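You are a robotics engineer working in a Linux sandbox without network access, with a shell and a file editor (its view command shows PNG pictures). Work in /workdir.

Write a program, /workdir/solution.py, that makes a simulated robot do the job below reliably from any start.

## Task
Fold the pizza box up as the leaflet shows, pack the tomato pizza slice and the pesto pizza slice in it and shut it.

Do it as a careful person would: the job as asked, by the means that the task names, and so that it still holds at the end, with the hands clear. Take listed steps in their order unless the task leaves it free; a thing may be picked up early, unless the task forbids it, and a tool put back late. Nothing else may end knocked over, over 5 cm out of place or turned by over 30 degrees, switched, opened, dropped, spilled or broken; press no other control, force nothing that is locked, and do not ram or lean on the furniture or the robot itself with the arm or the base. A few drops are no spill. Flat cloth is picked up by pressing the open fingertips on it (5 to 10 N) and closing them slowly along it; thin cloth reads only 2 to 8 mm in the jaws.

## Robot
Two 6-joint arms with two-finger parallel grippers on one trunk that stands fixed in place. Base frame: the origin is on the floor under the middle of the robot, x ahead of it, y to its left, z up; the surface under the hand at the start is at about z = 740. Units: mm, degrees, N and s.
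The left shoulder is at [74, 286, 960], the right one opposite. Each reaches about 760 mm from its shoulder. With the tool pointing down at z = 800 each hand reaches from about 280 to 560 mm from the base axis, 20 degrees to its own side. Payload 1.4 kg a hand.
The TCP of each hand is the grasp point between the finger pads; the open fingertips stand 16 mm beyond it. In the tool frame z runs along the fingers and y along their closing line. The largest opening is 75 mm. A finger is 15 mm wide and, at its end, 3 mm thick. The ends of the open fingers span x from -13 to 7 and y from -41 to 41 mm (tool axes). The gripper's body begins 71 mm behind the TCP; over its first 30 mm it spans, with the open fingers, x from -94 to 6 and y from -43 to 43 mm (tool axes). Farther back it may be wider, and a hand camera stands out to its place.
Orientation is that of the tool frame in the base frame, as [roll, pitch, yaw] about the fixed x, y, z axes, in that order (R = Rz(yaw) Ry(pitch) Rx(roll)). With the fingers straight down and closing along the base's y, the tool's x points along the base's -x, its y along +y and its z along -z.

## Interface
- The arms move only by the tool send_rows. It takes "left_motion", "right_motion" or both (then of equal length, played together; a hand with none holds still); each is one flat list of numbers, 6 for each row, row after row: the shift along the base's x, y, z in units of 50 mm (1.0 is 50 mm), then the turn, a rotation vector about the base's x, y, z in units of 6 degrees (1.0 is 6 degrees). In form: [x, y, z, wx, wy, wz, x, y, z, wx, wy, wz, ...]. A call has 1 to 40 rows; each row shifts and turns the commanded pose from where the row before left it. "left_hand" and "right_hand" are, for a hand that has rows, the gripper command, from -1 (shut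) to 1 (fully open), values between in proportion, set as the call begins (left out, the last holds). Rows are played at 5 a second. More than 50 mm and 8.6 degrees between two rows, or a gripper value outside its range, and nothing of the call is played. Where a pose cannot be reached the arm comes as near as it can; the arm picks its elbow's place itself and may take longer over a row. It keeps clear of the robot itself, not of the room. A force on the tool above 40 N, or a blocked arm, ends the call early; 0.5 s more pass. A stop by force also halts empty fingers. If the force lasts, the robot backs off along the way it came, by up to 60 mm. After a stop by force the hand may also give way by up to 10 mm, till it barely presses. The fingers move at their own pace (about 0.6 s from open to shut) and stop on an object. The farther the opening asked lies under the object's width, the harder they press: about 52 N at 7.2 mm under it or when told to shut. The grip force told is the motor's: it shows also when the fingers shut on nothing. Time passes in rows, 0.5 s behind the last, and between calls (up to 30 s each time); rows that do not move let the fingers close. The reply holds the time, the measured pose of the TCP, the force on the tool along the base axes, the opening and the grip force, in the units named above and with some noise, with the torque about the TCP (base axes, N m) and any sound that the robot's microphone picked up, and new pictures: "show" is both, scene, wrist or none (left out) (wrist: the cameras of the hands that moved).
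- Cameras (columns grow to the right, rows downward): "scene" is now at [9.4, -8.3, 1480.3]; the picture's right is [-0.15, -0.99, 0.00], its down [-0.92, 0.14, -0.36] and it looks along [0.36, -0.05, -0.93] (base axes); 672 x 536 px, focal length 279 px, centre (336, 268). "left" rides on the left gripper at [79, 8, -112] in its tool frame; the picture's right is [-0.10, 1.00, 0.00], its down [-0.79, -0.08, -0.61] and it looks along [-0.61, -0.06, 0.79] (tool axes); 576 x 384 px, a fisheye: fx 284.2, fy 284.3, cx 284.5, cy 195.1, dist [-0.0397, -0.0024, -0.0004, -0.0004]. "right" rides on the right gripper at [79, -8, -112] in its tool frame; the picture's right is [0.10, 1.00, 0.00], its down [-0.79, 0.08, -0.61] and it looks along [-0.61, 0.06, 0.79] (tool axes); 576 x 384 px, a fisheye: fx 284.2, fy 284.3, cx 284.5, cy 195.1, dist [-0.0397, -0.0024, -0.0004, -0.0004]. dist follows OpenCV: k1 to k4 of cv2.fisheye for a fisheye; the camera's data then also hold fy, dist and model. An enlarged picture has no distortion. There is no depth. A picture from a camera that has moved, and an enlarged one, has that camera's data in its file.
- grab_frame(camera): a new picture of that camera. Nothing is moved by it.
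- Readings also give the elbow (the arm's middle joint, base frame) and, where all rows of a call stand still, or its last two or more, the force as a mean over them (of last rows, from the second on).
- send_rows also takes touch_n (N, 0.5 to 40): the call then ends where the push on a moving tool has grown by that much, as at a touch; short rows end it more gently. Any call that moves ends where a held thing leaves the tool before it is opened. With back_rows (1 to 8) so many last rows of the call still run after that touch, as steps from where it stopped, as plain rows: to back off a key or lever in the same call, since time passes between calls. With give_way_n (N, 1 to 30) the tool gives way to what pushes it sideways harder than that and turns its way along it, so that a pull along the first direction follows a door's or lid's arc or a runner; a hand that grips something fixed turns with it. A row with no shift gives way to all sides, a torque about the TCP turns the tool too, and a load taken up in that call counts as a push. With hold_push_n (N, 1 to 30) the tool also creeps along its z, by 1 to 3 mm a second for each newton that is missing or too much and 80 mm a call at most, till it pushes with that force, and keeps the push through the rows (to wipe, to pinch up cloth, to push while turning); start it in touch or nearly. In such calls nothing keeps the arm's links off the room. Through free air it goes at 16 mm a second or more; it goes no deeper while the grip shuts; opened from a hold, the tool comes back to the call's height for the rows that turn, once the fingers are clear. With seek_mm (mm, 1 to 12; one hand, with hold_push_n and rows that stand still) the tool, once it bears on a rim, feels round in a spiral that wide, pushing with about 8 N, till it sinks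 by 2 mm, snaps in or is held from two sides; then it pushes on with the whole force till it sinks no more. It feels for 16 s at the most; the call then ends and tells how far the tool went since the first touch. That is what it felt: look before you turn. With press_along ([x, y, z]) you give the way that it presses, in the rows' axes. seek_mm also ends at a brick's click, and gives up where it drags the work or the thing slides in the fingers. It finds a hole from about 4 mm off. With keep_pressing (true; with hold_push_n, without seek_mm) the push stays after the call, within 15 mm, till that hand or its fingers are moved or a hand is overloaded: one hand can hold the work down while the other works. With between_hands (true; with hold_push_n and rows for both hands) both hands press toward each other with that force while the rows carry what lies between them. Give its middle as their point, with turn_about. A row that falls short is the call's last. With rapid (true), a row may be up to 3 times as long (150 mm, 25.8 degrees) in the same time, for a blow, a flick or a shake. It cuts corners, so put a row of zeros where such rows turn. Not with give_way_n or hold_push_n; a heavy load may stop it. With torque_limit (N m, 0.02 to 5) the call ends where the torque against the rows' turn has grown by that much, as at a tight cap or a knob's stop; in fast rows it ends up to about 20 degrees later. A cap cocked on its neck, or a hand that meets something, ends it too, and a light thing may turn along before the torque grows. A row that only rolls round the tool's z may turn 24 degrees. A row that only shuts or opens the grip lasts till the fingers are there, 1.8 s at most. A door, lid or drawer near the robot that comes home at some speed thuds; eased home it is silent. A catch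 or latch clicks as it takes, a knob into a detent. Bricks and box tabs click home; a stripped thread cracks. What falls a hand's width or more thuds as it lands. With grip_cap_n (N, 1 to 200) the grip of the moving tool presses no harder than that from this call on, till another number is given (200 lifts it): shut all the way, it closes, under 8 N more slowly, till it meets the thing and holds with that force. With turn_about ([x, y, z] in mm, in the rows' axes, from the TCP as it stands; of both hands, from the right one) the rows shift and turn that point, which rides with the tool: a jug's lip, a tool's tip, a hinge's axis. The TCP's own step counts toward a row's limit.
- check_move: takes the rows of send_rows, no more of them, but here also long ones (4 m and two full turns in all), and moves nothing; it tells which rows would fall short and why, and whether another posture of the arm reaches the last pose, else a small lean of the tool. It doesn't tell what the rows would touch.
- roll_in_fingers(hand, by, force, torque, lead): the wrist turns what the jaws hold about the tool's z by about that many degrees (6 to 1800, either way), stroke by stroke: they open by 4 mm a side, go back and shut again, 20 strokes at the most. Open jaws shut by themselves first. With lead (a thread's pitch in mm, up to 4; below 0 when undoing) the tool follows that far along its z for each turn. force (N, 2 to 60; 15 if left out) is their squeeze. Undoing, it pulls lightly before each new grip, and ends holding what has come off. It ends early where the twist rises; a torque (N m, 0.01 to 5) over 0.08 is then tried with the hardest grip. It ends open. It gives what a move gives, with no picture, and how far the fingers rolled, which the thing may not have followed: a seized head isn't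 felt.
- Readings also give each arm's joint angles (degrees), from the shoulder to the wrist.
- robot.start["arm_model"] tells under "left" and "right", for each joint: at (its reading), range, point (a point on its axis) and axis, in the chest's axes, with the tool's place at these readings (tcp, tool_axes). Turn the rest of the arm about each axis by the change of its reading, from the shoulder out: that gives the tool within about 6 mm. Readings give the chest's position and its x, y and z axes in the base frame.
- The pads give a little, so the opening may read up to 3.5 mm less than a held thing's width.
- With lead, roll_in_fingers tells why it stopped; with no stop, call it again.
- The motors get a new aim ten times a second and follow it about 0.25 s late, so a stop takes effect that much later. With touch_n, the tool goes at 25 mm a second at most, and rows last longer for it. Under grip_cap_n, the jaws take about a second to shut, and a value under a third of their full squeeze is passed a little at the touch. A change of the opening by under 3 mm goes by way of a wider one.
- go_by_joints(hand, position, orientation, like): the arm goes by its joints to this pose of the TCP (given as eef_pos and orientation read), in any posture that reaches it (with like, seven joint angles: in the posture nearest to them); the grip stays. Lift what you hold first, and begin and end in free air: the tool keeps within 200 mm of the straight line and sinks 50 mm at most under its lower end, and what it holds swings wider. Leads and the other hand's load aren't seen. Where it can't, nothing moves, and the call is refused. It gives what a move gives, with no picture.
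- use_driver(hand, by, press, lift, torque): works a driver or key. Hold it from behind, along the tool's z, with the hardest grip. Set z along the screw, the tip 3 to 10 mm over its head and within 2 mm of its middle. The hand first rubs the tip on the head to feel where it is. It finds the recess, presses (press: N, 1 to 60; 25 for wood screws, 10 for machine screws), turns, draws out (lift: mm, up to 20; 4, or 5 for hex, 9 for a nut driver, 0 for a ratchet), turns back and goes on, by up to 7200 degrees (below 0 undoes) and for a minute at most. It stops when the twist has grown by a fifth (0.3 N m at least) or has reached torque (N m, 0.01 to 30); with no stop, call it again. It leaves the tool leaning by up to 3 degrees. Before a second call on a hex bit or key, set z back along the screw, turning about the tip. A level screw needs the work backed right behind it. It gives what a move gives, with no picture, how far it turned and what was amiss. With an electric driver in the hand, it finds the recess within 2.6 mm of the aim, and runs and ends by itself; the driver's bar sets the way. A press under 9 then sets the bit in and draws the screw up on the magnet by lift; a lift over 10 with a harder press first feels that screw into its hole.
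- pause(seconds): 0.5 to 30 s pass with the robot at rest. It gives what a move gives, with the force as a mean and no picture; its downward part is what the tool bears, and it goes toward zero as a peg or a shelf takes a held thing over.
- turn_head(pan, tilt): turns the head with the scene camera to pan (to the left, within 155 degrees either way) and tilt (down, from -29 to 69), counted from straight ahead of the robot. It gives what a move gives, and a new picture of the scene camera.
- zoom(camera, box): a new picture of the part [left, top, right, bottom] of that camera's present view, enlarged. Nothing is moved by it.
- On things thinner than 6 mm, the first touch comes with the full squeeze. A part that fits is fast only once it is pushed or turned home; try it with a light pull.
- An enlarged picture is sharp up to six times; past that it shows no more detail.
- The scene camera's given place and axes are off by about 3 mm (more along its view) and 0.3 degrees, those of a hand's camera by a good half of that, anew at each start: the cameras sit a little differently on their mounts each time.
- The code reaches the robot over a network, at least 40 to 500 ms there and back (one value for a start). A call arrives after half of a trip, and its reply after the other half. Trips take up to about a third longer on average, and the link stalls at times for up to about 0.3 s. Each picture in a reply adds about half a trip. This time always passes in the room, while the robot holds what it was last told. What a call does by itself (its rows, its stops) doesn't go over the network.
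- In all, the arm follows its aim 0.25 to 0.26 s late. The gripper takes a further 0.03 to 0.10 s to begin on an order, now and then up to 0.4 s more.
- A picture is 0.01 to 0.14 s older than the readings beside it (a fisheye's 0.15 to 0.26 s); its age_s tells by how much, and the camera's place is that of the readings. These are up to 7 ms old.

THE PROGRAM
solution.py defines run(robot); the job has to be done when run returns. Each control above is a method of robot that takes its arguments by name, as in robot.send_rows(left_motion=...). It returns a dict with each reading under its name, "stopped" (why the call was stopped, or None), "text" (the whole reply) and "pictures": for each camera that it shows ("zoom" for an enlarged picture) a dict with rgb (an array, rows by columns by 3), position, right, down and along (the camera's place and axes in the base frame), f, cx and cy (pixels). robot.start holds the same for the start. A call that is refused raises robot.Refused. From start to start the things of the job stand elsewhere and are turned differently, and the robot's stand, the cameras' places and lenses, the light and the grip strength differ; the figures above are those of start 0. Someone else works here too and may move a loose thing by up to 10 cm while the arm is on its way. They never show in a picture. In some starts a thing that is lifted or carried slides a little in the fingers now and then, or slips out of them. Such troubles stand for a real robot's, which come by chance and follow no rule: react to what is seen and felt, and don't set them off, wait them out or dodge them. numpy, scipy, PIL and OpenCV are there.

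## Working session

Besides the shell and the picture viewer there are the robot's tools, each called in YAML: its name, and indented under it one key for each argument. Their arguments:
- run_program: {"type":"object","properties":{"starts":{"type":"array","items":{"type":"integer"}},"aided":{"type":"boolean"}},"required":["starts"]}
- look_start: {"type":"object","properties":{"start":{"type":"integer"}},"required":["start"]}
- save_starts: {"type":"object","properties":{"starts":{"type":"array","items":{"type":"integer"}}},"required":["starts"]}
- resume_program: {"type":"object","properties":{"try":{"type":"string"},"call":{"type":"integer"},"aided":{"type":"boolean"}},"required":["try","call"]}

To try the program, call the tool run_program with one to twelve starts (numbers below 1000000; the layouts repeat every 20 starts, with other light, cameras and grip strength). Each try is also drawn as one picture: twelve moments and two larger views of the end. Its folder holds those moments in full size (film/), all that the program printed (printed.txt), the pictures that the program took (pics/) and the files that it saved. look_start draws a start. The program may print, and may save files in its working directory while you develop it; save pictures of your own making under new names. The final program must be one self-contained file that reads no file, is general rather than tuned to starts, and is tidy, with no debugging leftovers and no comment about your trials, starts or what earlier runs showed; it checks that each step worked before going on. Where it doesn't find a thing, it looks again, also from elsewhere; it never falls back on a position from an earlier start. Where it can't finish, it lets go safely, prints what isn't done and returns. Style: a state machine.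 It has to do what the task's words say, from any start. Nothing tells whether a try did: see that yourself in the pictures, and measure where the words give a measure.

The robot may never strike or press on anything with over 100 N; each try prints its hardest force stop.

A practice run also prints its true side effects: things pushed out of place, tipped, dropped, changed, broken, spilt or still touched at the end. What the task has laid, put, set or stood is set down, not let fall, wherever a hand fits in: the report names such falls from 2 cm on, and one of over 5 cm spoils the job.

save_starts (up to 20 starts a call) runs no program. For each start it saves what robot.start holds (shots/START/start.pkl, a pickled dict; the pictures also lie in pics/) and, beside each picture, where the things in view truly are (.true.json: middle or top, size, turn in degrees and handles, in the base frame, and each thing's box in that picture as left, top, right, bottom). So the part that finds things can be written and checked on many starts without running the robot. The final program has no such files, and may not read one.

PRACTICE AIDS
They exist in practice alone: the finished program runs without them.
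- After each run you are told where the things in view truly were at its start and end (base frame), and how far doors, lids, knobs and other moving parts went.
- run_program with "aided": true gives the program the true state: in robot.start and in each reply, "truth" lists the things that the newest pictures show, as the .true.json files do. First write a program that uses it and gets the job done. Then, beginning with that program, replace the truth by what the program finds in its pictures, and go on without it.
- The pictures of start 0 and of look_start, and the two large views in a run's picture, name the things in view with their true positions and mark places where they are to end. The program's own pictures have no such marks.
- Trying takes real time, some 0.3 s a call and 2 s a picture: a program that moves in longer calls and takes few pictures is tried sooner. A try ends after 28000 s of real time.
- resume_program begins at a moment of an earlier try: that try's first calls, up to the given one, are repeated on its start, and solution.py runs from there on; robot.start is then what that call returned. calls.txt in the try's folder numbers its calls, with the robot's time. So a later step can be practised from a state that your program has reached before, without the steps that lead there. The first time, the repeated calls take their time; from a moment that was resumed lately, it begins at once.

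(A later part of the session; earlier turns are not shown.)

```bash
cd /workdir; cat src/d_sight.py
```

```text
# --------------------------------------------------------------------------- seeing


class Picture:
    """A picture with its lens and the place that the readings give for its camera."""

    def __init__(self, data):
        self.data = data
        self.frame = Frame(np.array([data['right'], data['down'], data['along']]).T,
                           np.array(data['position']))
        self.rgb = cv2.GaussianBlur(data['rgb'].astype(np.float32), (0, 0), 0.8)
        self.size = vec(*self.rgb.shape[1::-1])
        self.focal = vec(data['f'], data.get('fy', data['f']))
        self.centre = vec(data['cx'], data['cy'])
        self.fisheye = data.get('model') == 'fisheye'

    def stretch(self, angle):
        return 1 + sum(k * angle ** (2 * i + 2) for i, k in enumerate(self.data['dist']))

    def project(self, points):
        """Pixels of points given in the camera's frame."""
        if not self.fisheye:
            return points[..., :2] / np.maximum(points[..., 2:], 1) * self.focal + self.centre
        radius = np.linalg.norm(points[..., :2], axis=-1, keepdims=True) + 1e-9
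        angle = np.arctan2(radius, points[..., 2:])
        return points[..., :2] / radius * angle * self.stretch(angle) * self.focal + self.centre

    def rays(self, pixels):
        flat_ = (pixels - self.centre) / self.focal
        if not self.fisheye:
            return unit(np.concatenate([flat_, np.ones_like(flat_[..., :1])], -1))
        radius = np.linalg.norm(flat_, axis=-1, keepdims=True) + 1e-9
        angle = radius
        for _ in range(4):
            angle = radius / self.stretch(angle)
        return np.concatenate([flat_ / radius * np.sin(angle), np.cos(angle)], -1)

    def shows(self, pixels, border=3):
        return ((pixels > border) & (pixels < self.size - 1 - border)).all(-1)

    def sample(self, pixels):
        """Colours at pixels; black outside the picture."""
        grid = pixels.reshape(len(pixels), -1, 2).astype(np.float32)
        colours = cv2.remap(self.rgb, grid, None, cv2.INTER_LINEAR, borderValue=0)
        return colours.reshape(pixels.shape[:-1] + (3,))


def image_normals(view, points, along, outward):
    """Pixels of edge points, and the unit normals of the edges there, pointing outward."""
    pixels = view(points)
    normals = unit((view(points + 0.3 * along) - pixels)[:, ::-1] * (1, -1))
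    side = np.sign(((view(points + 0.3 * outward) - pixels) * normals).sum(1))
    return pixels, normals * side[:, None]


def find_lens_shift(picture, tool, width):
    """How far a hand's camera sits from its given place, from the outline of the fingers."""
    rows = []
    for side in (-1, 1):
        for f in np.linspace(0.05, 1, 10):
            rows.append([(6, side * (width / 2 + 3 + 4.1 * f), -1 - 23 * f), (0, side * 0.18, -1), side * Y])
            rows.append([(-6 - 16 * f, side * (width / 2 + 0.2 - 0.45 * f), -1 - 23 * f), (-0.7, 0, -1), -side * Y])
        rows += [[(6, side * (width / 2 + y), -0.2), Y, Z] for y in (1.2, 1.5, 1.8)]
    points, along, outward = np.array(rows, float).transpose(1, 0, 2)
    to_camera = picture.frame.inverse() * tool
    shift = np.zeros(3)
    for reach in (12, 6, 3, 2):
        def view(p):
            return picture.project(to_camera(p - shift))
        pixels, normals = image_normals(view, points, along, outward)
        steps = np.arange(-reach - 1, reach + 1.1, 0.25)
        light = picture.sample(pixels[:, None] + normals[:, None] * steps[:, None]).mean(2)
        rise = (light[:, 8:] - light[:, :-8]) * (light[:, :-8] < 90)
        peak = rise.max(1)
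        near = np.abs(np.arange(rise.shape[1]) - rise.argmax(1)[:, None]) < 8
        mass = np.maximum(rise - 0.6 * peak[:, None], 0) * near
        offset = mass @ steps[4:-4] / (mass.sum(1) + 1e-9)
        slope = np.stack([((view(points - 0.1 * v) - pixels) * normals).sum(1) * 10 for v in np.eye(3)], 1)
        change = np.zeros(3)
        for i in range(5):
            weight = (peak > 10) / (1 + ((offset - slope @ change) / max(0.4, reach / 3 / (1 + i))) ** 2)
            change = np.linalg.solve(slope.T @ (slope * weight[:, None]) + 0.02 * np.eye(3),
                                     slope.T @ (weight * offset) - 0.02 * shift)
        shift = shift + change
    return shift


def chroma(colours):
    """Log ratios of red to green and of green to blue, which shade does not change."""
    return -np.diff(np.log(colours + 8), axis=-1)


def redness(colours):
    return chroma(colours[..., :2])[..., 0]


def table_chroma(picture):
    """The green of the table in a picture."""
    colours = picture.rgb[::4, ::4].reshape(-1, 3)
    red, green = chroma(colours[colours.max(1) > 70]).T
    chosen = (green - red > 0.12) & (red < 0.02) & (green > -0.05) & (green < 0.3)
    return vec(np.median(red[chosen]), np.median(green[chosen])) if chosen.sum() > 100 else vec(-0.1, 0.12)


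class Palette:
    """Tells card from table in one camera's pictures, by the ratio of red to green."""

    def __init__(self, picture):
        self.table = float(table_chroma(picture)[0])
        self.card = self.table + 0.3

    def learn(self, colours):
        """Takes the two hues from colours of which most are card or table."""
        hues = redness(colours[colours.max(-1) > 70])
        card, table = self.card, self.table
        for _ in range(4):
            parts = [hues[np.abs(hues - hue) < (card - table) / 2] for hue in (card, table)]
            if min(map(len, parts)) < 40:
                return
            card, table = map(np.median, parts)
        if card - table > 0.2:
            self.card, self.table = float(card), float(table)

    def level(self, colours):
        """1 for the card's hue, -1 for the table's."""
        return (2 * redness(colours) - self.card - self.table) / (self.card - self.table)

    def classes(self, colours):
        """1 for card, -1 for table, 0 for anything else."""
        level, lit = self.level(colours), colours.max(-1) > 50
        return lit * (((level > 0.35) & (level < 3)).astype(int) - ((level < -0.5) & (level > -2.2)))


class Fit(namedtuple('Fit', 'x P index agree judged')):
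    def good(self, share=0.6):
        return self.agree.sum() >= max(30, share * self.judged.sum())


FAR, NEAR = (36, 22, 12, 6, 3, 3), (14, 8, 4, 3)
PLACE, ANGLES = slice(0, 4), slice(4, 18)
OFFSETS = {'left': slice(18, 24), 'right': slice(24, 30), 'scene': slice(30, 36)}


class Belief:
    """Kalman estimate of the box's place, its crease angles and each camera's errors."""

    def __init__(self, arms, pictures):
        self.arms, self.room, self.finished = arms, None, set()
        self.x = np.zeros(36)
        self.x[3] = 740
        joints = [0.5, 0.8, 1.2, 1.3, 1.2, 1.5]
        self.P = np.diag(np.r_[300, 300, 90, 1, [0.3] * 14, joints, joints, 3, 3, 3, [0.3] * 3] ** 2)
        self.palettes = {name: Palette(pictures[name]) for name in OFFSETS}

    @property
    def box(self):
        return flat(*self.x[PLACE])

    def angle(self, name):
        return self.x[4 + CREASES.index(name)]

    def doubt(self, name):
        k = 4 + CREASES.index(name)
        return math.sqrt(self.P[k, k])

    def expect(self, name, angle, doubt):
        """Forget what was known of a crease and start from a guess."""
        k = 4 + CREASES.index(name)
        self.P[k], self.P[:, k] = 0, 0
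        self.x[k], self.P[k, k] = angle, doubt ** 2

    def finish(self, name, angle=None):
        """Takes a crease to be folded for good."""
        self.expect(name, self.angle(name) if angle is None else angle, 1.5)
        self.finished.add(name)

    def loosen(self, part, doubts):
        self.P[part, part] += np.diag(np.square(doubts))

    def unsettle(self, names, doubt):
        self.loosen(ANGLES, [doubt * (name in names and name not in self.finished) for name in CREASES])

    def panel(self, name):
        return panel_frames(self.x[ANGLES])[NAMES.index(name)]

    def edges(self):
        """Points along the panels' edges, in the box frame."""
        R, t = (np.array(part)[PATTERN.owner] for part in zip(*panel_frames(self.x[ANGLES])))
        return np.einsum('nij,nj->ni', R, PATTERN.points) + t

    def tool(self, hand):
        arm = self.arms[hand]
        return arm.chain.forward(arm.links(self.x[OFFSETS[hand]]))[0]

    def camera(self, name, picture, x):
        """The camera's true frame, and its twist (turn, shift at the origin) per unit of error."""
        errors = x[OFFSETS[name]]
        if name == 'scene':
            frame = Frame(turn_matrix(errors[3:]) @ picture.frame.R, picture.frame.t + errors[:3])
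            turns = np.r_[np.zeros((3, 3)), np.radians(np.eye(3))]
            return frame, turns, np.r_[np.eye(3), np.cross(frame.t, turns[3:])]
        arm = self.arms[name]
        tool, axes, points = arm.chain.forward(arm.links(errors))
        mount = arm.reading.inverse() * picture.frame
        turns = np.radians(axes)
        return tool * Frame(mount.R, mount.t + arm.lens_shift), turns, np.cross(points, turns)

    def over_table(self, eye, rays):
        """Which rays end on the bare table."""
        ground = eye + rays * (self.x[3] - eye[2]) / np.minimum(rays[:, 2:], -1e-6)
        return self.room.bare(ground) if self.room else np.ones(len(rays), bool)

    def outline(self, name, picture, x):
        """The model's edge points that the camera sees, in the box frame, and what lies behind."""
        frames = panel_frames(x[ANGLES])
        to_camera = self.camera(name, picture, x)[0].inverse() * flat(*x[PLACE])
        eye = to_camera.inverse().t
        R, t = (np.array(part)[PATTERN.owner] for part in zip(*frames))
        local = np.einsum('nji,nj->ni', R, eye - t) - PATTERN.points
        facing = (local * PATTERN.outward).sum(1) > 0
        own = PATTERN.points + Z * (HALF * np.sign(local[:, 2]) * np.where(facing, -1, 1))[:, None]
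        points = np.einsum('nij,nj->ni', R, own) + t
        seen = to_camera(points)
        k = np.flatnonzero(picture.shows(picture.project(seen)) & (seen[:, 2] > 20))
        points, rays = points[k], points[k] - eye
        along, outward = (np.einsum('nij,nj->ni', R[k], v[k]) for v in (PATTERN.along, PATTERN.outward))
        aside = unit(np.cross(rays, along))
        aside *= np.sign((aside * outward).sum(1))[:, None]
        distance = np.linalg.norm(rays, axis=1)
        beside = [rays + d * aside for d in (-0.7, 1, 1 + 5 * distance[:, None] / picture.focal[0])]
        reach, _ = PATTERN.cast(frames, eye, np.concatenate(beside), np.tile(PATTERN.owner[k], 3))
        gap = (reach.reshape(3, -1) - 1) * distance
        keep = (gap[0] > -2) & (gap[1:].min(0) > 8)
        on_table = np.isinf(gap[1:]).all(0)
        keep &= on_table | np.isfinite(gap[1:]).all(0)
        return k[keep], own[k][keep], along[keep], aside[keep], facing[k][keep], on_table[keep]

    def linearise(self, name, picture, x, index, own, normals):
        """Where edge points fall along their image normals, and its slope to the state."""
        frames, box = panel_frames(x[ANGLES]), flat(*x[PLACE])
        camera, turns, shifts = self.camera(name, picture, x)
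        owner = PATTERN.owner[index]
        R, t = (np.array(part)[owner] for part in zip(*frames))
        points = box(np.einsum('nij,nj->ni', R, own) + t)
        to_camera = camera.inverse()

        def across(p):
            return (picture.project(to_camera(p)) * normals).sum(1)

        value = across(points)
        pull = np.stack([across(points + 0.1 * v) - value for v in np.eye(3)], 1) * 10
        moment = np.cross(points, pull)
        slope = np.zeros((len(points), len(x)))
        slope[:, [0, 1, 3]] = pull
        slope[:, 2] = np.radians(np.cross(points - box.t, pull)[:, 2])
        hinges = [(box * f, PANELS[c]) for f, c in zip(frames[1:], CREASES)]
        axes = np.radians([f.R @ p.axis for f, p in hinges])
        pivots = np.array([f(p.hinge) for f, p in hinges])
        slope[:, ANGLES] = (moment @ axes.T + pull @ np.cross(pivots, axes).T) * PATTERN.carries[owner]
        slope[:, OFFSETS[name]] = -(moment @ turns.T + pull @ shifts.T)
        return value, slope, points

    def find_edges(self, name, picture, pixels, normals, reach):
        """Where card gives way to table along each normal: offset, found, and judgeable."""
        palette = self.palettes[name]
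        steps = np.arange(-reach - 3, reach + 3.1, 0.5)
        colours = picture.sample(pixels[:, None] + normals[:, None] * steps[:, None])
        palette.learn(colours[:, [0, -1]])
        kind = palette.classes(colours)
        tint = colours[..., 0] - colours[..., 1] * math.exp((palette.card + palette.table) / 2)
        drop = tint[:, 4:-8] - tint[:, 8:-4]
        score = drop * ((kind[:, :-12] == 1) & (kind[:, 12:] == -1))
        best = np.clip((score / (1 + (steps[6:-6] / reach) ** 2)).argmax(1), 1, score.shape[1] - 2)
        before, peak, after = (drop[np.arange(len(best)), best + d] for d in (-1, 0, 1))
        fine = np.clip(0.5 * (before - after) / np.minimum(before - 2 * peak + after, -1e-6), -1, 1)
        found = score[np.arange(len(best)), best] > 4
        return steps[6:-6][best] + 0.5 * fine, found, (kind[:, 0] != 0) & (kind[:, -1] != 0)

    def fit(self, name, picture, start=None, reaches=FAR):
        """Best state for a picture: the state, its covariance, and which edge points agree."""
        x = (self.x if start is None else start).copy()
        prior = np.linalg.inv(self.P)
        for reach in reaches:
            index, own, along, aside, facing, on_table = self.outline(name, picture, x)
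            index, own, along, aside, facing = (v[on_table] for v in (index, own, along, aside, facing))
            if len(index) < 10:
                return Fit(self.x, self.P, index, np.zeros(len(index), bool), np.zeros(len(index), bool))
            box, to_camera = flat(*x[PLACE]), self.camera(name, picture, x)[0].inverse()
            points = self.linearise(name, picture, x, index, own, np.zeros(2))[2]
            pixels, normals = image_normals(lambda p: picture.project(to_camera(p)), points,
                                            along @ box.R.T, aside @ box.R.T)
            offset, found, judged = self.find_edges(name, picture, pixels, normals, reach)
            goal = (pixels * normals).sum(1) + offset
            for i in range(3):
                value, slope, _ = self.linearise(name, picture, x, index, own, normals)
                miss, spread = goal - value, max(0.7, reach / 4 / (1 + i / 2))
                weight = found * np.where(facing, 0.1, 0.3) / (spread * (1 + (miss / spread) ** 2)) ** 2
                information = slope.T @ (slope * weight[:, None]) + prior
                x = x + np.linalg.solve(information, slope.T @ (weight * miss) - prior @ (x - self.x))
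        agree = found & (np.abs(miss) < 1.5)
        eye = to_camera.inverse().t
        return Fit(x, np.linalg.inv(information), index, agree, judged & self.over_table(eye, points - eye) | agree)

    def search(self, name, picture, radius, turns):
        """The state with the box moved to where its silhouette best matches the picture."""
        cell, x = 2.5, self.x.copy()
        camera, box = self.camera(name, picture, x)[0], self.box

        def grid(half):
            steps = np.arange(-round(half / cell), round(half / cell) + 1) * cell
            return np.stack([*np.meshgrid(steps, steps + 70), np.full((len(steps),) * 2, HALF)], -1)

        seen = camera.inverse()(box(grid(300 + radius)))
        kind = self.palettes[name].classes(picture.sample(picture.project(seen))) * (seen[..., 2] > 20)
        kind, points, eye = kind.astype(np.float32), grid(300), box.inverse()(camera.t)
        which = PATTERN.cast(panel_frames(x[ANGLES]), eye, points.reshape(-1, 3) - eye)[1]
        shape = (which >= 0).reshape(points.shape[:2]).astype(np.float32)
        band = np.ones((11, 11), np.uint8)
        template = 2 * shape - 0.8 * cv2.erode(shape, band) - cv2.dilate(shape, band)
        middle, best = (len(shape) - 1) / 2, (-np.inf,)
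        for yaw in turns:
            spin = cv2.getRotationMatrix2D((middle, middle), -float(yaw), 1)
            turned = cv2.warpAffine(template, spin, template.shape)
            score = (3 * cv2.matchTemplate(kind, turned, cv2.TM_CCORR)
                     - cv2.matchTemplate(np.abs(kind), np.abs(turned), cv2.TM_CCORR))
            _, peak, _, where = cv2.minMaxLoc(score)
            best = max(best, (peak, yaw, where))
        moved = box * flat(*(np.array(best[2]) - (len(score) - 1) / 2) * cell, 0) * swing(70 * Y, Z, best[1])
        x[:3] = *moved.t[:2], x[2] + best[1]
        return x

    def mismatch(self, name, picture, x):
        """How many sampled pixels show card where the state has table, or the reverse."""
        pixels = np.stack(np.meshgrid(*(np.arange(2, size - 2, 4.0) for size in picture.size)), -1).reshape(-1, 2)
        kind = self.palettes[name].classes(picture.sample(pixels[None])[0])
        camera, box = self.camera(name, picture, x)[0], flat(*x[PLACE])
        rays = picture.rays(pixels) @ camera.R.T
        used = (kind != 0) & self.over_table(camera.t, rays)
        which = PATTERN.cast(panel_frames(x[ANGLES]), box.inverse()(camera.t), rays[used] @ box.R)[1]
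        return int(((which >= 0) != (kind[used] > 0)).sum())

    def decide(self, name, picture, guesses):
        """Starts from the one of several guesses at some creases that best matches a picture."""
        def misfit(guess):
            x = self.x.copy()
            x[[ANGLES.start + CREASES.index(crease) for crease in guess]] = list(guess.values())
            return self.mismatch(name, picture, x)

        for crease, angle in min(guesses, key=misfit).items():
            self.expect(crease, angle, 8)

    def settle(self, name, picture, fit):
        """Tries other angles for each crease that is in doubt, with the box left or moved to suit."""
        def misfit(x):
            return self.mismatch(name, picture, x)

        for k, crease in enumerate(CREASES, ANGLES.start):
            if self.doubt(crease) > 15:
                starts = [np.where(np.arange(len(fit.x)) == k, angle, fit.x) for angle in range(0, 121, 10)]
                starts = [min(starts, key=misfit)] + [fit.x + fit.P[k] / fit.P[k, k] * change for change in (-25, 25)]
                fit = min(fit, *(self.fit(name, picture, start, NEAR) for start in starts), key=lambda f: misfit(f.x))
        return fit

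    def find(self, name, picture, middle):
        """Looks for the box all round a place, turned any way."""
        x, P = self.x.copy(), self.P.copy()
        self.x[:3] = middle
        self.x = self.search(name, picture, 260, range(-180, 180, 4))
        self.P[:3], self.P[:, :3] = 0, 0
        self.loosen(PLACE, [10, 10, 4, 0])
        fit = self.update(name, picture)
        if fit is None:
            self.x, self.P = x, P
        return fit

    def update(self, name, picture):
        """Takes in a picture. Returns the fit, or None if the box is not recognised in it."""
        bent = [crease for crease in CREASES if abs(self.angle(crease)) > 3 and name != 'scene']
        self.unsettle(bent, 1.5)
        known = self.P.copy()
        fit = self.settle(name, picture, self.fit(name, picture))
        if not fit.good(0.8):
            self.unsettle(bent, 10)
            self.loosen(OFFSETS[name], [0.5] * 6)
            self.loosen(PLACE, [3, 3, 1, 0])
            fit = max(fit, self.fit(name, picture), key=lambda f: f.agree.sum() - 8 * (f is not fit))
        if not fit.good():
            start = self.search(name, picture, 130, range(-36, 37, 3))
            fit = self.fit(name, picture, start, NEAR)
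            if not fit.good() or (fit.x - self.x) @ np.linalg.solve(self.P, fit.x - self.x) > 30:
                self.loosen(PLACE, [60, 60, 20, 0])
                fit = self.fit(name, picture, start, NEAR)
            fit = self.settle(name, picture, fit)
        self.P = known
        if not fit.good():
            return None
        self.x, self.P = fit.x, fit.P
        return fit
```

```bash
cd /workdir; cat src/e_room.py src/f_motion.py src/g_places.py
```

```text
# --------------------------------------------------------------------------- the table top


def square(cells):
    return np.ones((cells, cells), np.uint8)


def morph(mask, operation, cells):
    return cv2.morphologyEx(mask.astype(np.uint8), operation, square(cells)) > 0


class Room:
    """The table's extent and the heights of what stands on it, from the scene camera."""
    CORNER, CELL, SHAPE = vec(100, -600), 5, (160, 280)
    LOW, TALL = 40, 280

    def __init__(self, belief, picture):
        self.level = belief.box.t[2]
        cells = np.stack(np.meshgrid(*map(np.arange, self.SHAPE), indexing='ij'), -1)
        points = np.dstack([self.CORNER + cells * self.CELL, np.full(self.SHAPE, self.level)])
        camera = belief.camera('scene', picture, belief.x)[0]
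        colours = picture.sample(picture.project(camera.inverse()(points)))
        tint = chroma(colours) - table_chroma(picture)
        eye = belief.box.inverse()(camera.t)
        rays = belief.box.inverse()(points.reshape(-1, 3)) - eye
        card = PATTERN.cast(panel_frames(belief.x[ANGLES]), eye, rays)[1].reshape(self.SHAPE) >= 0
        bare = morph(np.linalg.norm(tint, axis=-1) < 0.07, cv2.MORPH_OPEN, 3)
        dark = colours.max(-1) < 0.55 * np.median(colours.max(-1)[bare])
        dark = morph(morph(dark, cv2.MORPH_OPEN, 5), cv2.MORPH_DILATE, 3)
        _, parts, sizes, _ = cv2.connectedComponentsWithStats(bare.astype(np.uint8))
        bare &= sizes[parts, cv2.CC_STAT_AREA] > 1000
        table = cv2.fillConvexPoly(np.zeros(self.SHAPE, np.uint8),
                                   cv2.convexHull(np.argwhere(bare)[:, ::-1].astype(np.int32)), 1)
        self.inside = cv2.distanceTransform(table, cv2.DIST_L2, 3) * self.CELL
        bare |= morph(card, cv2.MORPH_DILATE, 5)
        things = morph((table > 0) & ~bare & ~dark, cv2.MORPH_OPEN, 5)
        pale = things & (np.linalg.norm(tint, axis=-1) < 0.2)
        tall = morph(morph(pale, cv2.MORPH_OPEN, 3), cv2.MORPH_CLOSE, 21)
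        tall = morph(morph(tall, cv2.MORPH_OPEN, 15), cv2.MORPH_DILATE, 15) & tall
        for row in range(self.SHAPE[0] // 4, 0, -1):
            things[row - 1] |= things[row] & ~bare[row - 1]
        rise = np.cumsum(np.maximum.accumulate(tall), 0) * self.CELL * 2.5
        heights = np.where(rise > 0, np.minimum(self.LOW + rise, self.TALL), things * self.LOW)
        self.heights = cv2.dilate(heights.astype(np.float32), square(5))

    def cells(self, points):
        index = np.round((points[..., :2] - self.CORNER) / self.CELL).astype(int)
        return tuple(np.moveaxis(np.clip(index, 0, np.array(self.SHAPE) - 1), -1, 0))

    def hits(self, points):
        """How many of the points lie in something that stands on the table."""
        heights = self.heights[self.cells(points)]
        return int(((heights > 0) & (points[..., 2] < self.level + heights)).sum())

    def bare(self, points):
        return (self.inside[self.cells(points)] > 5) & (self.heights[self.cells(points)] == 0)

    def margin(self, box):
        """How far the middle of the box is from the table's edge."""
        return self.inside[self.cells(box.t)]
# --------------------------------------------------------------------------- moving

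PARKED = {'left': Pose(down(35), vec(230, 500, 960)), 'right': Pose(down(-35), vec(230, -500, 960))}
HEAD_VIEWS = ((0, 62), (-25, 60), (20, 62))
TABLE_HALVES = {'right': vec(440, -130, 0), 'left': vec(440, 130, 0)}


class Body:
    """Moves the hands through poses and keeps the belief up to date."""

    def __init__(self, robot):
        self.robot = robot
        self.arms = {hand: Arm(hand, robot.start) for hand in HANDS}
        pictures = {name: Picture(data) for name, data in robot.start['pictures'].items()}
        self.belief = Belief(self.arms, pictures)
        self.heard, self.caution = '', 0
        for hand, arm in self.arms.items():
            arm.lens_shift = find_lens_shift(pictures[hand], arm.reading, arm.width)

    @property
    def room(self):
        return self.belief.room

    def take(self, reply):
        for hand, arm in self.arms.items():
            before = arm.q
            arm.read(reply)
            moved = np.abs(arm.q - before)
            drift = min(0.07, 0.02 * moved.max()) + 0.003 * moved
            self.belief.loosen(OFFSETS[hand], drift * vec(1, 1, 1, 2, 2, 2))
        self.heard += ' '.join(re.findall(r'heard:.*', reply['text']))
        return reply

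    def pause(self, seconds):
        if seconds:
            self.take(self.robot.pause(seconds=seconds))

    def rows(self, hand, commands, step, angle):
        rows, last = [], self.arms[hand].command
        for goal in commands:
            count = max(1, math.ceil(np.linalg.norm(goal(-TIP) - last(-TIP)) / step),
                        math.ceil(np.linalg.norm(turn_vector(goal.R @ last.R.T)) / angle))
            rows += [between(last, goal, (i + 1) / count) for i in range(count)]
            last = goal
        return rows or [last]

    def send(self, plans, count, options):
        for hand, plan in plans.items():
            arm, rows = self.arms[hand], []
            for i in range(count):
                goal = plan[min(i, len(plan) - 1)]
                rows += [*(goal(-TIP) - arm.command(-TIP)) / 50, *turn_vector(goal.R @ arm.command.R.T) / 6]
                arm.command = goal
                if i < len(plan) - 1:
                    arm.follow(arm.chain.inverse(goal)[0])
            options[hand + '_motion'] = [float(v) for v in rows]
        return self.take(self.robot.send_rows(**options))

    def move(self, step=20, angle=6, still=0, widths=None, cap=None, show=None, **ways):
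        """Plays each hand's list of poses in the base frame; widths are set as the move begins."""
        plans = {hand: [self.arms[hand].command_for(pose, self.belief.x[OFFSETS[hand]]) for pose in poses]
                 for hand, poses in ways.items()}
        options = {hand + '_hand': max(-1.0, min(1.0, float(2 * width / OPEN - 1)))
                   for hand, width in (widths or {}).items()}
        if cap:
            options['grip_cap_n'] = cap
        for _ in range(20):
            plans = {hand: self.rows(hand, plan, step + 0.01, angle + 0.01) for hand, plan in plans.items()}
            count = max(map(len, plans.values())) + still
            played = min(count, 40)
            reply = self.send(plans, played, dict(options, show=show) if show and played == count else options)
            options = {}
            if reply['stopped']:
                for hand, arm in self.arms.items():
                    plans.setdefault(hand, [arm.command])
                    arm.command, arm.adrift = arm.reading, True
                if 'left the tool' not in reply['stopped']:
                    raise Trouble('the arm stopped: %s' % reply['stopped'])
                played = int(re.search(r'\d+', reply['stopped']).group()) - 1
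            elif 'out of reach' in reply['text']:
                for hand in plans:
                    self.arms[hand].command, self.arms[hand].adrift = self.arms[hand].reading, True
                self.caution += 6 * ("robot's body" in reply['text'])
                raise Trouble('the arm fell short of a pose')
            elif played == count:
                return reply
            plans = {hand: plan[played:] or plan[-1:] for hand, plan in plans.items()}
        raise Trouble('a move keeps being stopped')

    def do(self, hand, site, *poses, width=None, **options):
        """Moves one hand through poses given in a site's frame."""
        return self.move(widths=None if width is None else {hand: width},
                         **{hand: [placed(site, pose) for pose in poses]}, **options)

    def reach(self, site, tries=3, **ways):
        """Moves to poses, and then trims off what the joints' friction has left undone."""
        ways = {hand: [placed(site, pose._replace(push=0 * Z) if pose.push is None else pose) for pose in poses]
                for hand, poses in ways.items()}
        for attempt in range(tries):
            self.move(step=6, angle=3, **ways)
            ways = {hand: poses[-1:] for hand, poses in ways.items()}
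            misses = {hand: np.linalg.norm(pose.t - self.belief.tool(hand).t) for hand, (pose,) in ways.items()}
            if max(misses.values()) < 1.5 or attempt == tries - 1:
                return
            for hand, (pose,) in ways.items():
                arm = self.arms[hand]
                miss = arm.chain.inverse(pose)[0] - arm.links(self.belief.x[OFFSETS[hand]])
                arm.trim = arm.trim + np.clip(miss, -2, 2) * (misses[hand] > 1)

    def here(self, hand, site=HOME):
        return Pose(*(site.inverse() * self.belief.tool(hand)))

    def press_down(self, hand, site, pose, force):
        """Sets the fingertips down gently at a pose and presses there."""
        self.do(hand, site, raised(pose, 9), step=12)
        self.do(hand, site, raised(pose, -2), pose._replace(push=-Z * force), step=5)

    def feasible(self, hand, pose):
        """The nearest pose within the joints' limits that keeps off the platform."""
        chain = self.arms[hand].chain
        pose = chain.nearest(pose)
        command = chain.forward(chain.inverse(pose)[0] - self.belief.x[OFFSETS[hand]])[0]
        return Pose(pose.R, pose.t + X * max(0, self.caution - off_platform(command)))

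    def lift_off(self, hand, height=55):
        self.arms[hand].trim = np.zeros(6)
        self.do(hand, HOME, *(self.feasible(hand, raised(self.here(hand), z)) for z in (4, height)), step=12)

    def route(self, hand, goal, floor):
        """Poses from here to a goal, by the joints, over a floor and clear of tall things."""
        chain = self.arms[hand].chain

        def cleared(pose):
            pose = chain.nearest(raised(pose, max(0, floor - pose.t[2])))
            while self.room and pose.t[0] > 280 and self.room.hits(Frame(pose.R, pose.t)(HAND)):
                pose = chain.nearest(Pose(pose.R, pose.t - 10 * X + 2 * Z))
            return self.feasible(hand, pose)

        ends = [cleared(self.belief.tool(hand)), cleared(goal)]
        first, last = (chain.inverse(p)[0] for p in ends)
        count = math.ceil(np.abs(last - first).max() / 8)
        way = [chain.forward(first + (last - first) * (i + 1) / count)[0] for i in range(count - 1)]
        return [pose for pose in [ends[0], *map(cleared, way), ends[1]] if chain.inverse(pose)[1] > 0] + [goal]

    def floor(self):
        """A height for the fingertips that clears the box."""
        return self.belief.box.t[2] + max(60, self.belief.edges()[:, 2].max() + 30)

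    def travel(self, hand, goal, floor=None, **options):
        """Takes a hand through free air to a pose; after a stop its command is first set anew."""
        arm = self.arms[hand]
        if arm.adrift:
            self.take(self.robot.go_by_joints(
                hand=hand, position=arm.command(-TIP).tolist(), like=np.insert(arm.q, 2, 0).tolist(),
                orientation=Rotation.from_matrix(arm.command.R).as_euler('xyz', degrees=True).tolist()))
            arm.adrift = False
        return self.do(hand, HOME, *self.route(hand, goal, floor or self.floor()), step=40, angle=8, **options)

    def park(self, *hands):
        for hand in hands:
            if np.linalg.norm(self.here(hand).t - PARKED[hand].t) > 60:
                self.travel(hand, PARKED[hand], max(860, self.floor()))

    def views(self, zoom=False):
        """Pictures of the table from the head and then from each hand, for as long as they are wanted."""
        self.park(*HANDS)
        for pan, tilt in HEAD_VIEWS:
            picture = Picture(self.take(self.robot.turn_head(pan=pan, tilt=tilt))['pictures']['scene'])
            if zoom:
                box = np.r_[picture.centre - picture.size / 4, picture.centre + picture.size / 4]
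                picture = Picture(self.robot.zoom(camera='scene', box=box.astype(int).tolist())['pictures']['zoom'])
            yield 'scene', picture
        for hand, middle in TABLE_HALVES.items():
            yield hand, self.overlook(hand, middle)
            self.park(hand)

    def overlook(self, hand, place):
        """A hand's picture of a place on the table, from high up."""
        shoulder = self.arms[hand].chain.points[0] * (1, 1, 0)
        way = place * (1, 1, 0) - shoulder
        tip = shoulder + unit(way) * np.clip(np.linalg.norm(way) - 70, 280, 440) + 930 * Z
        pose = self.feasible(hand, Pose(down(bearing(*way[:2])), tip))
        return Picture(self.travel(hand, pose, max(900, self.floor()), still=2, show='wrist')['pictures'][hand])

    def look(self, hand, reply=None):
        reply = reply or self.move(show='wrist', **{hand: []})
        picture = Picture(reply['pictures'][hand])
        if self.belief.update(hand, picture) is None:
            raise Trouble('the %s camera does not show the box as expected' % hand)
        return picture

    def approach(self, hand, pose, width, floor=None):
        """Brings a hand to a pose in the box frame and looks whether the box is still there."""
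        box = self.belief.box
        self.look(hand, self.travel(hand, placed(box, pose), floor, width=width, cap=200, still=2, show='wrist'))
        if apart(box, self.belief.box) > 45:
            raise Trouble('the box has been moved')

# --------------------------------------------------------------------------- placing the box for a step

HANDY = (345, 100, 0)
SPOTS = sorted((flat(HANDY[0] + x, HANDY[1] + y, HANDY[2] + yaw) for x in range(-75, 121, 15)
                for y in range(-100, 201, 20) for yaw in range(-40, 41, 10)), key=lambda f: apart(f, flat(*HANDY)))
GOOD, FAIR = 7, 3


class Planner(Body):
    """Picks the hand and its posture for a step, and moves the box to where the step is easy.

    A role maps each option, a tuple that begins with a hand, to its poses in the box frame.
    Options are listed from the most to the least liked.
    """

    def ease(self, hand, pose, parts=slice(None)):
        """Room to spare at a pose, in degrees of joint travel or the like of it."""
        chain = self.arms[hand].chain
        q, ease = chain.inverse(pose)
        if ease < 0:
            return ease
        if self.room.hits(Frame(pose.R, pose.t)(HAND[parts])):
            return -5
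        command = q - self.belief.x[OFFSETS[hand]]
        if pose.push is not None:
            angles, distance = chain.give(q, pose)
            command = command + angles
            ease = min(ease, chain.margin(command), (MOST_GIVE + 25 - distance) / 5)
        return min(ease, (off_platform(chain.forward(command)[0]) - self.caution) / 2)

    def choose(self, box, role, least=-99):
        """The most liked option that is easy with the box at a place, or else the easiest."""
        best = least, None
        for option, poses in role.items():
            ease = GOOD
            for pose in poses:
                ease = min(ease, self.ease(option[0], placed(box, pose)))
                if ease <= best[0]:
                    break
            else:
                best = ease, option
            if best[0] >= GOOD:
                break
        return best

    def best_spot(self, roles):
        """The place for the box that best serves some roles, and their ease there."""
        box, edges = self.belief.box, self.belief.edges()[::4]
        touching, best, worth = self.room.hits(box(edges)), (-3, box), -5
        for spot in SPOTS:
            bar = worth + apart(spot, flat(*HANDY)) / 60
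            if bar >= GOOD:
                break
            spot = Frame(spot.R, spot.t + Z * box.t[2])
            ease = min(GOOD, (self.room.margin(spot) - 80) / 6)
            if ease <= bar or self.room.hits(spot(edges)):
                continue
            for role in roles:
                if ease > bar:
                    ease = min(ease, self.choose(spot, role, bar)[0])
            if ease > bar and all(self.room.hits(between(box, spot, share)(edges)) <= touching
                                  for share in (0.2, 0.4, 0.6, 0.8)):
                best, worth = (ease, spot), worth + ease - bar
        return best

    def walls(self):
        return [sign for sign, name in ((-1, 'side-'), (1, 'side+')) if self.belief.angle(name) > 70]

    def arrange(self, *roles, leeway=50):
        """Moves the box if need be, parks the idle hand and returns an option for each role."""
        for attempt in range(5):
            box = self.belief.box
            eases, options = zip(*(self.choose(box, role) for role in roles))
            ease, spot = self.best_spot(roles) if self.walls() or min(eases) < FAIR else (FAIR, box)
            if min(eases) >= max(0, min(FAIR, ease - 1)) and (apart(box, spot) < leeway or attempt > 1):
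                self.park(*set(HANDS) - {option[0] for option in options})
                return options if len(roles) > 1 else options[0]
            if ease < 0:
                break
            self.shift_box(spot)
        raise Trouble('no place is found for the box where the hands reach')

    def shift_box(self, goal):
        """Slides the box, held by a side wall or, if none stands, by pressing on its floor."""
        walls = self.walls()
        if walls:
            grips = {(hand, x, yaw, lean): Pose(down(yaw, lean), vec(81.5 * x, -25, 25))
                     for lean in (0, 15, -15) for hand in HANDS for x in walls for yaw in (90, -90)}
        else:
            grips = {(hand, yaw, lean): Pose(down(yaw, lean), vec(0, 30, 3 + 6 * abs(sin(lean))))
                     for lean in (0, 15, -15) for hand in HANDS for yaw in (90, -90)}
            grips.update({(hand, yaw): Pose(down(yaw), vec(0, 30, 3)) for hand in HANDS for yaw in (0, 180)})
        box = self.belief.box
        for share in (1, 0.6, 0.3):
            end = between(box, goal, share)
            ease, option = self.choose(box, {option: [raised(pose, 50), pose, placed(box.inverse() * end, pose)]
                                             for option, pose in grips.items()})
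            if ease >= FAIR:
                break
        if ease < 0:
            raise Trouble('the box is out of reach')
        hand, pose = option[0], grips[option]
        self.park(*set(HANDS) - {hand})
        self.approach(hand, raised(pose, 50), 28 if walls else OPEN)
        (self.carry if walls else self.drag)(hand, pose, self.belief.box, end)
        self.lift_off(hand)
        self.belief.x[:3] = *end.t[:2], self.belief.x[2] + bearing(*(self.belief.box.R.T @ end.R)[:2, 0])
        self.belief.loosen(PLACE, [12, 12, 4, 0])
        self.look(hand)

    def carry(self, hand, pose, box, end):
        self.do(hand, box, raised(pose, 25), pose, step=12)
        self.do(hand, box, pose, width=0, still=2)
        self.do(hand, HOME, *(placed(between(box, end, share), pose) for share in (0.25, 0.5, 0.75, 1)),
                step=10, angle=3)
        self.do(hand, end, pose, width=26, still=1)

    def drag(self, hand, pose, box, end, press=16):
        self.press_down(hand, box, pose, press)
        goal = placed(end, pose)
        push = unit(goal.t - box(pose.t)) * press * 0.45 - Z * press
        self.do(hand, HOME, *(placed(between(box, end, share), pose)._replace(push=push)
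                              for share in (0.2, 0.4, 0.6, 0.8, 1)), step=8, angle=2)
        aim = goal.t
        for _ in range(3):
            miss = (goal.t - self.here(hand).t) * (1, 1, 0)
            if np.linalg.norm(miss) < 5:
                break
            aim = aim + miss
            self.do(hand, HOME, Pose(goal.R, aim, push), step=8)
        self.do(hand, HOME, self.here(hand)._replace(push=-Z * press), step=8)
```

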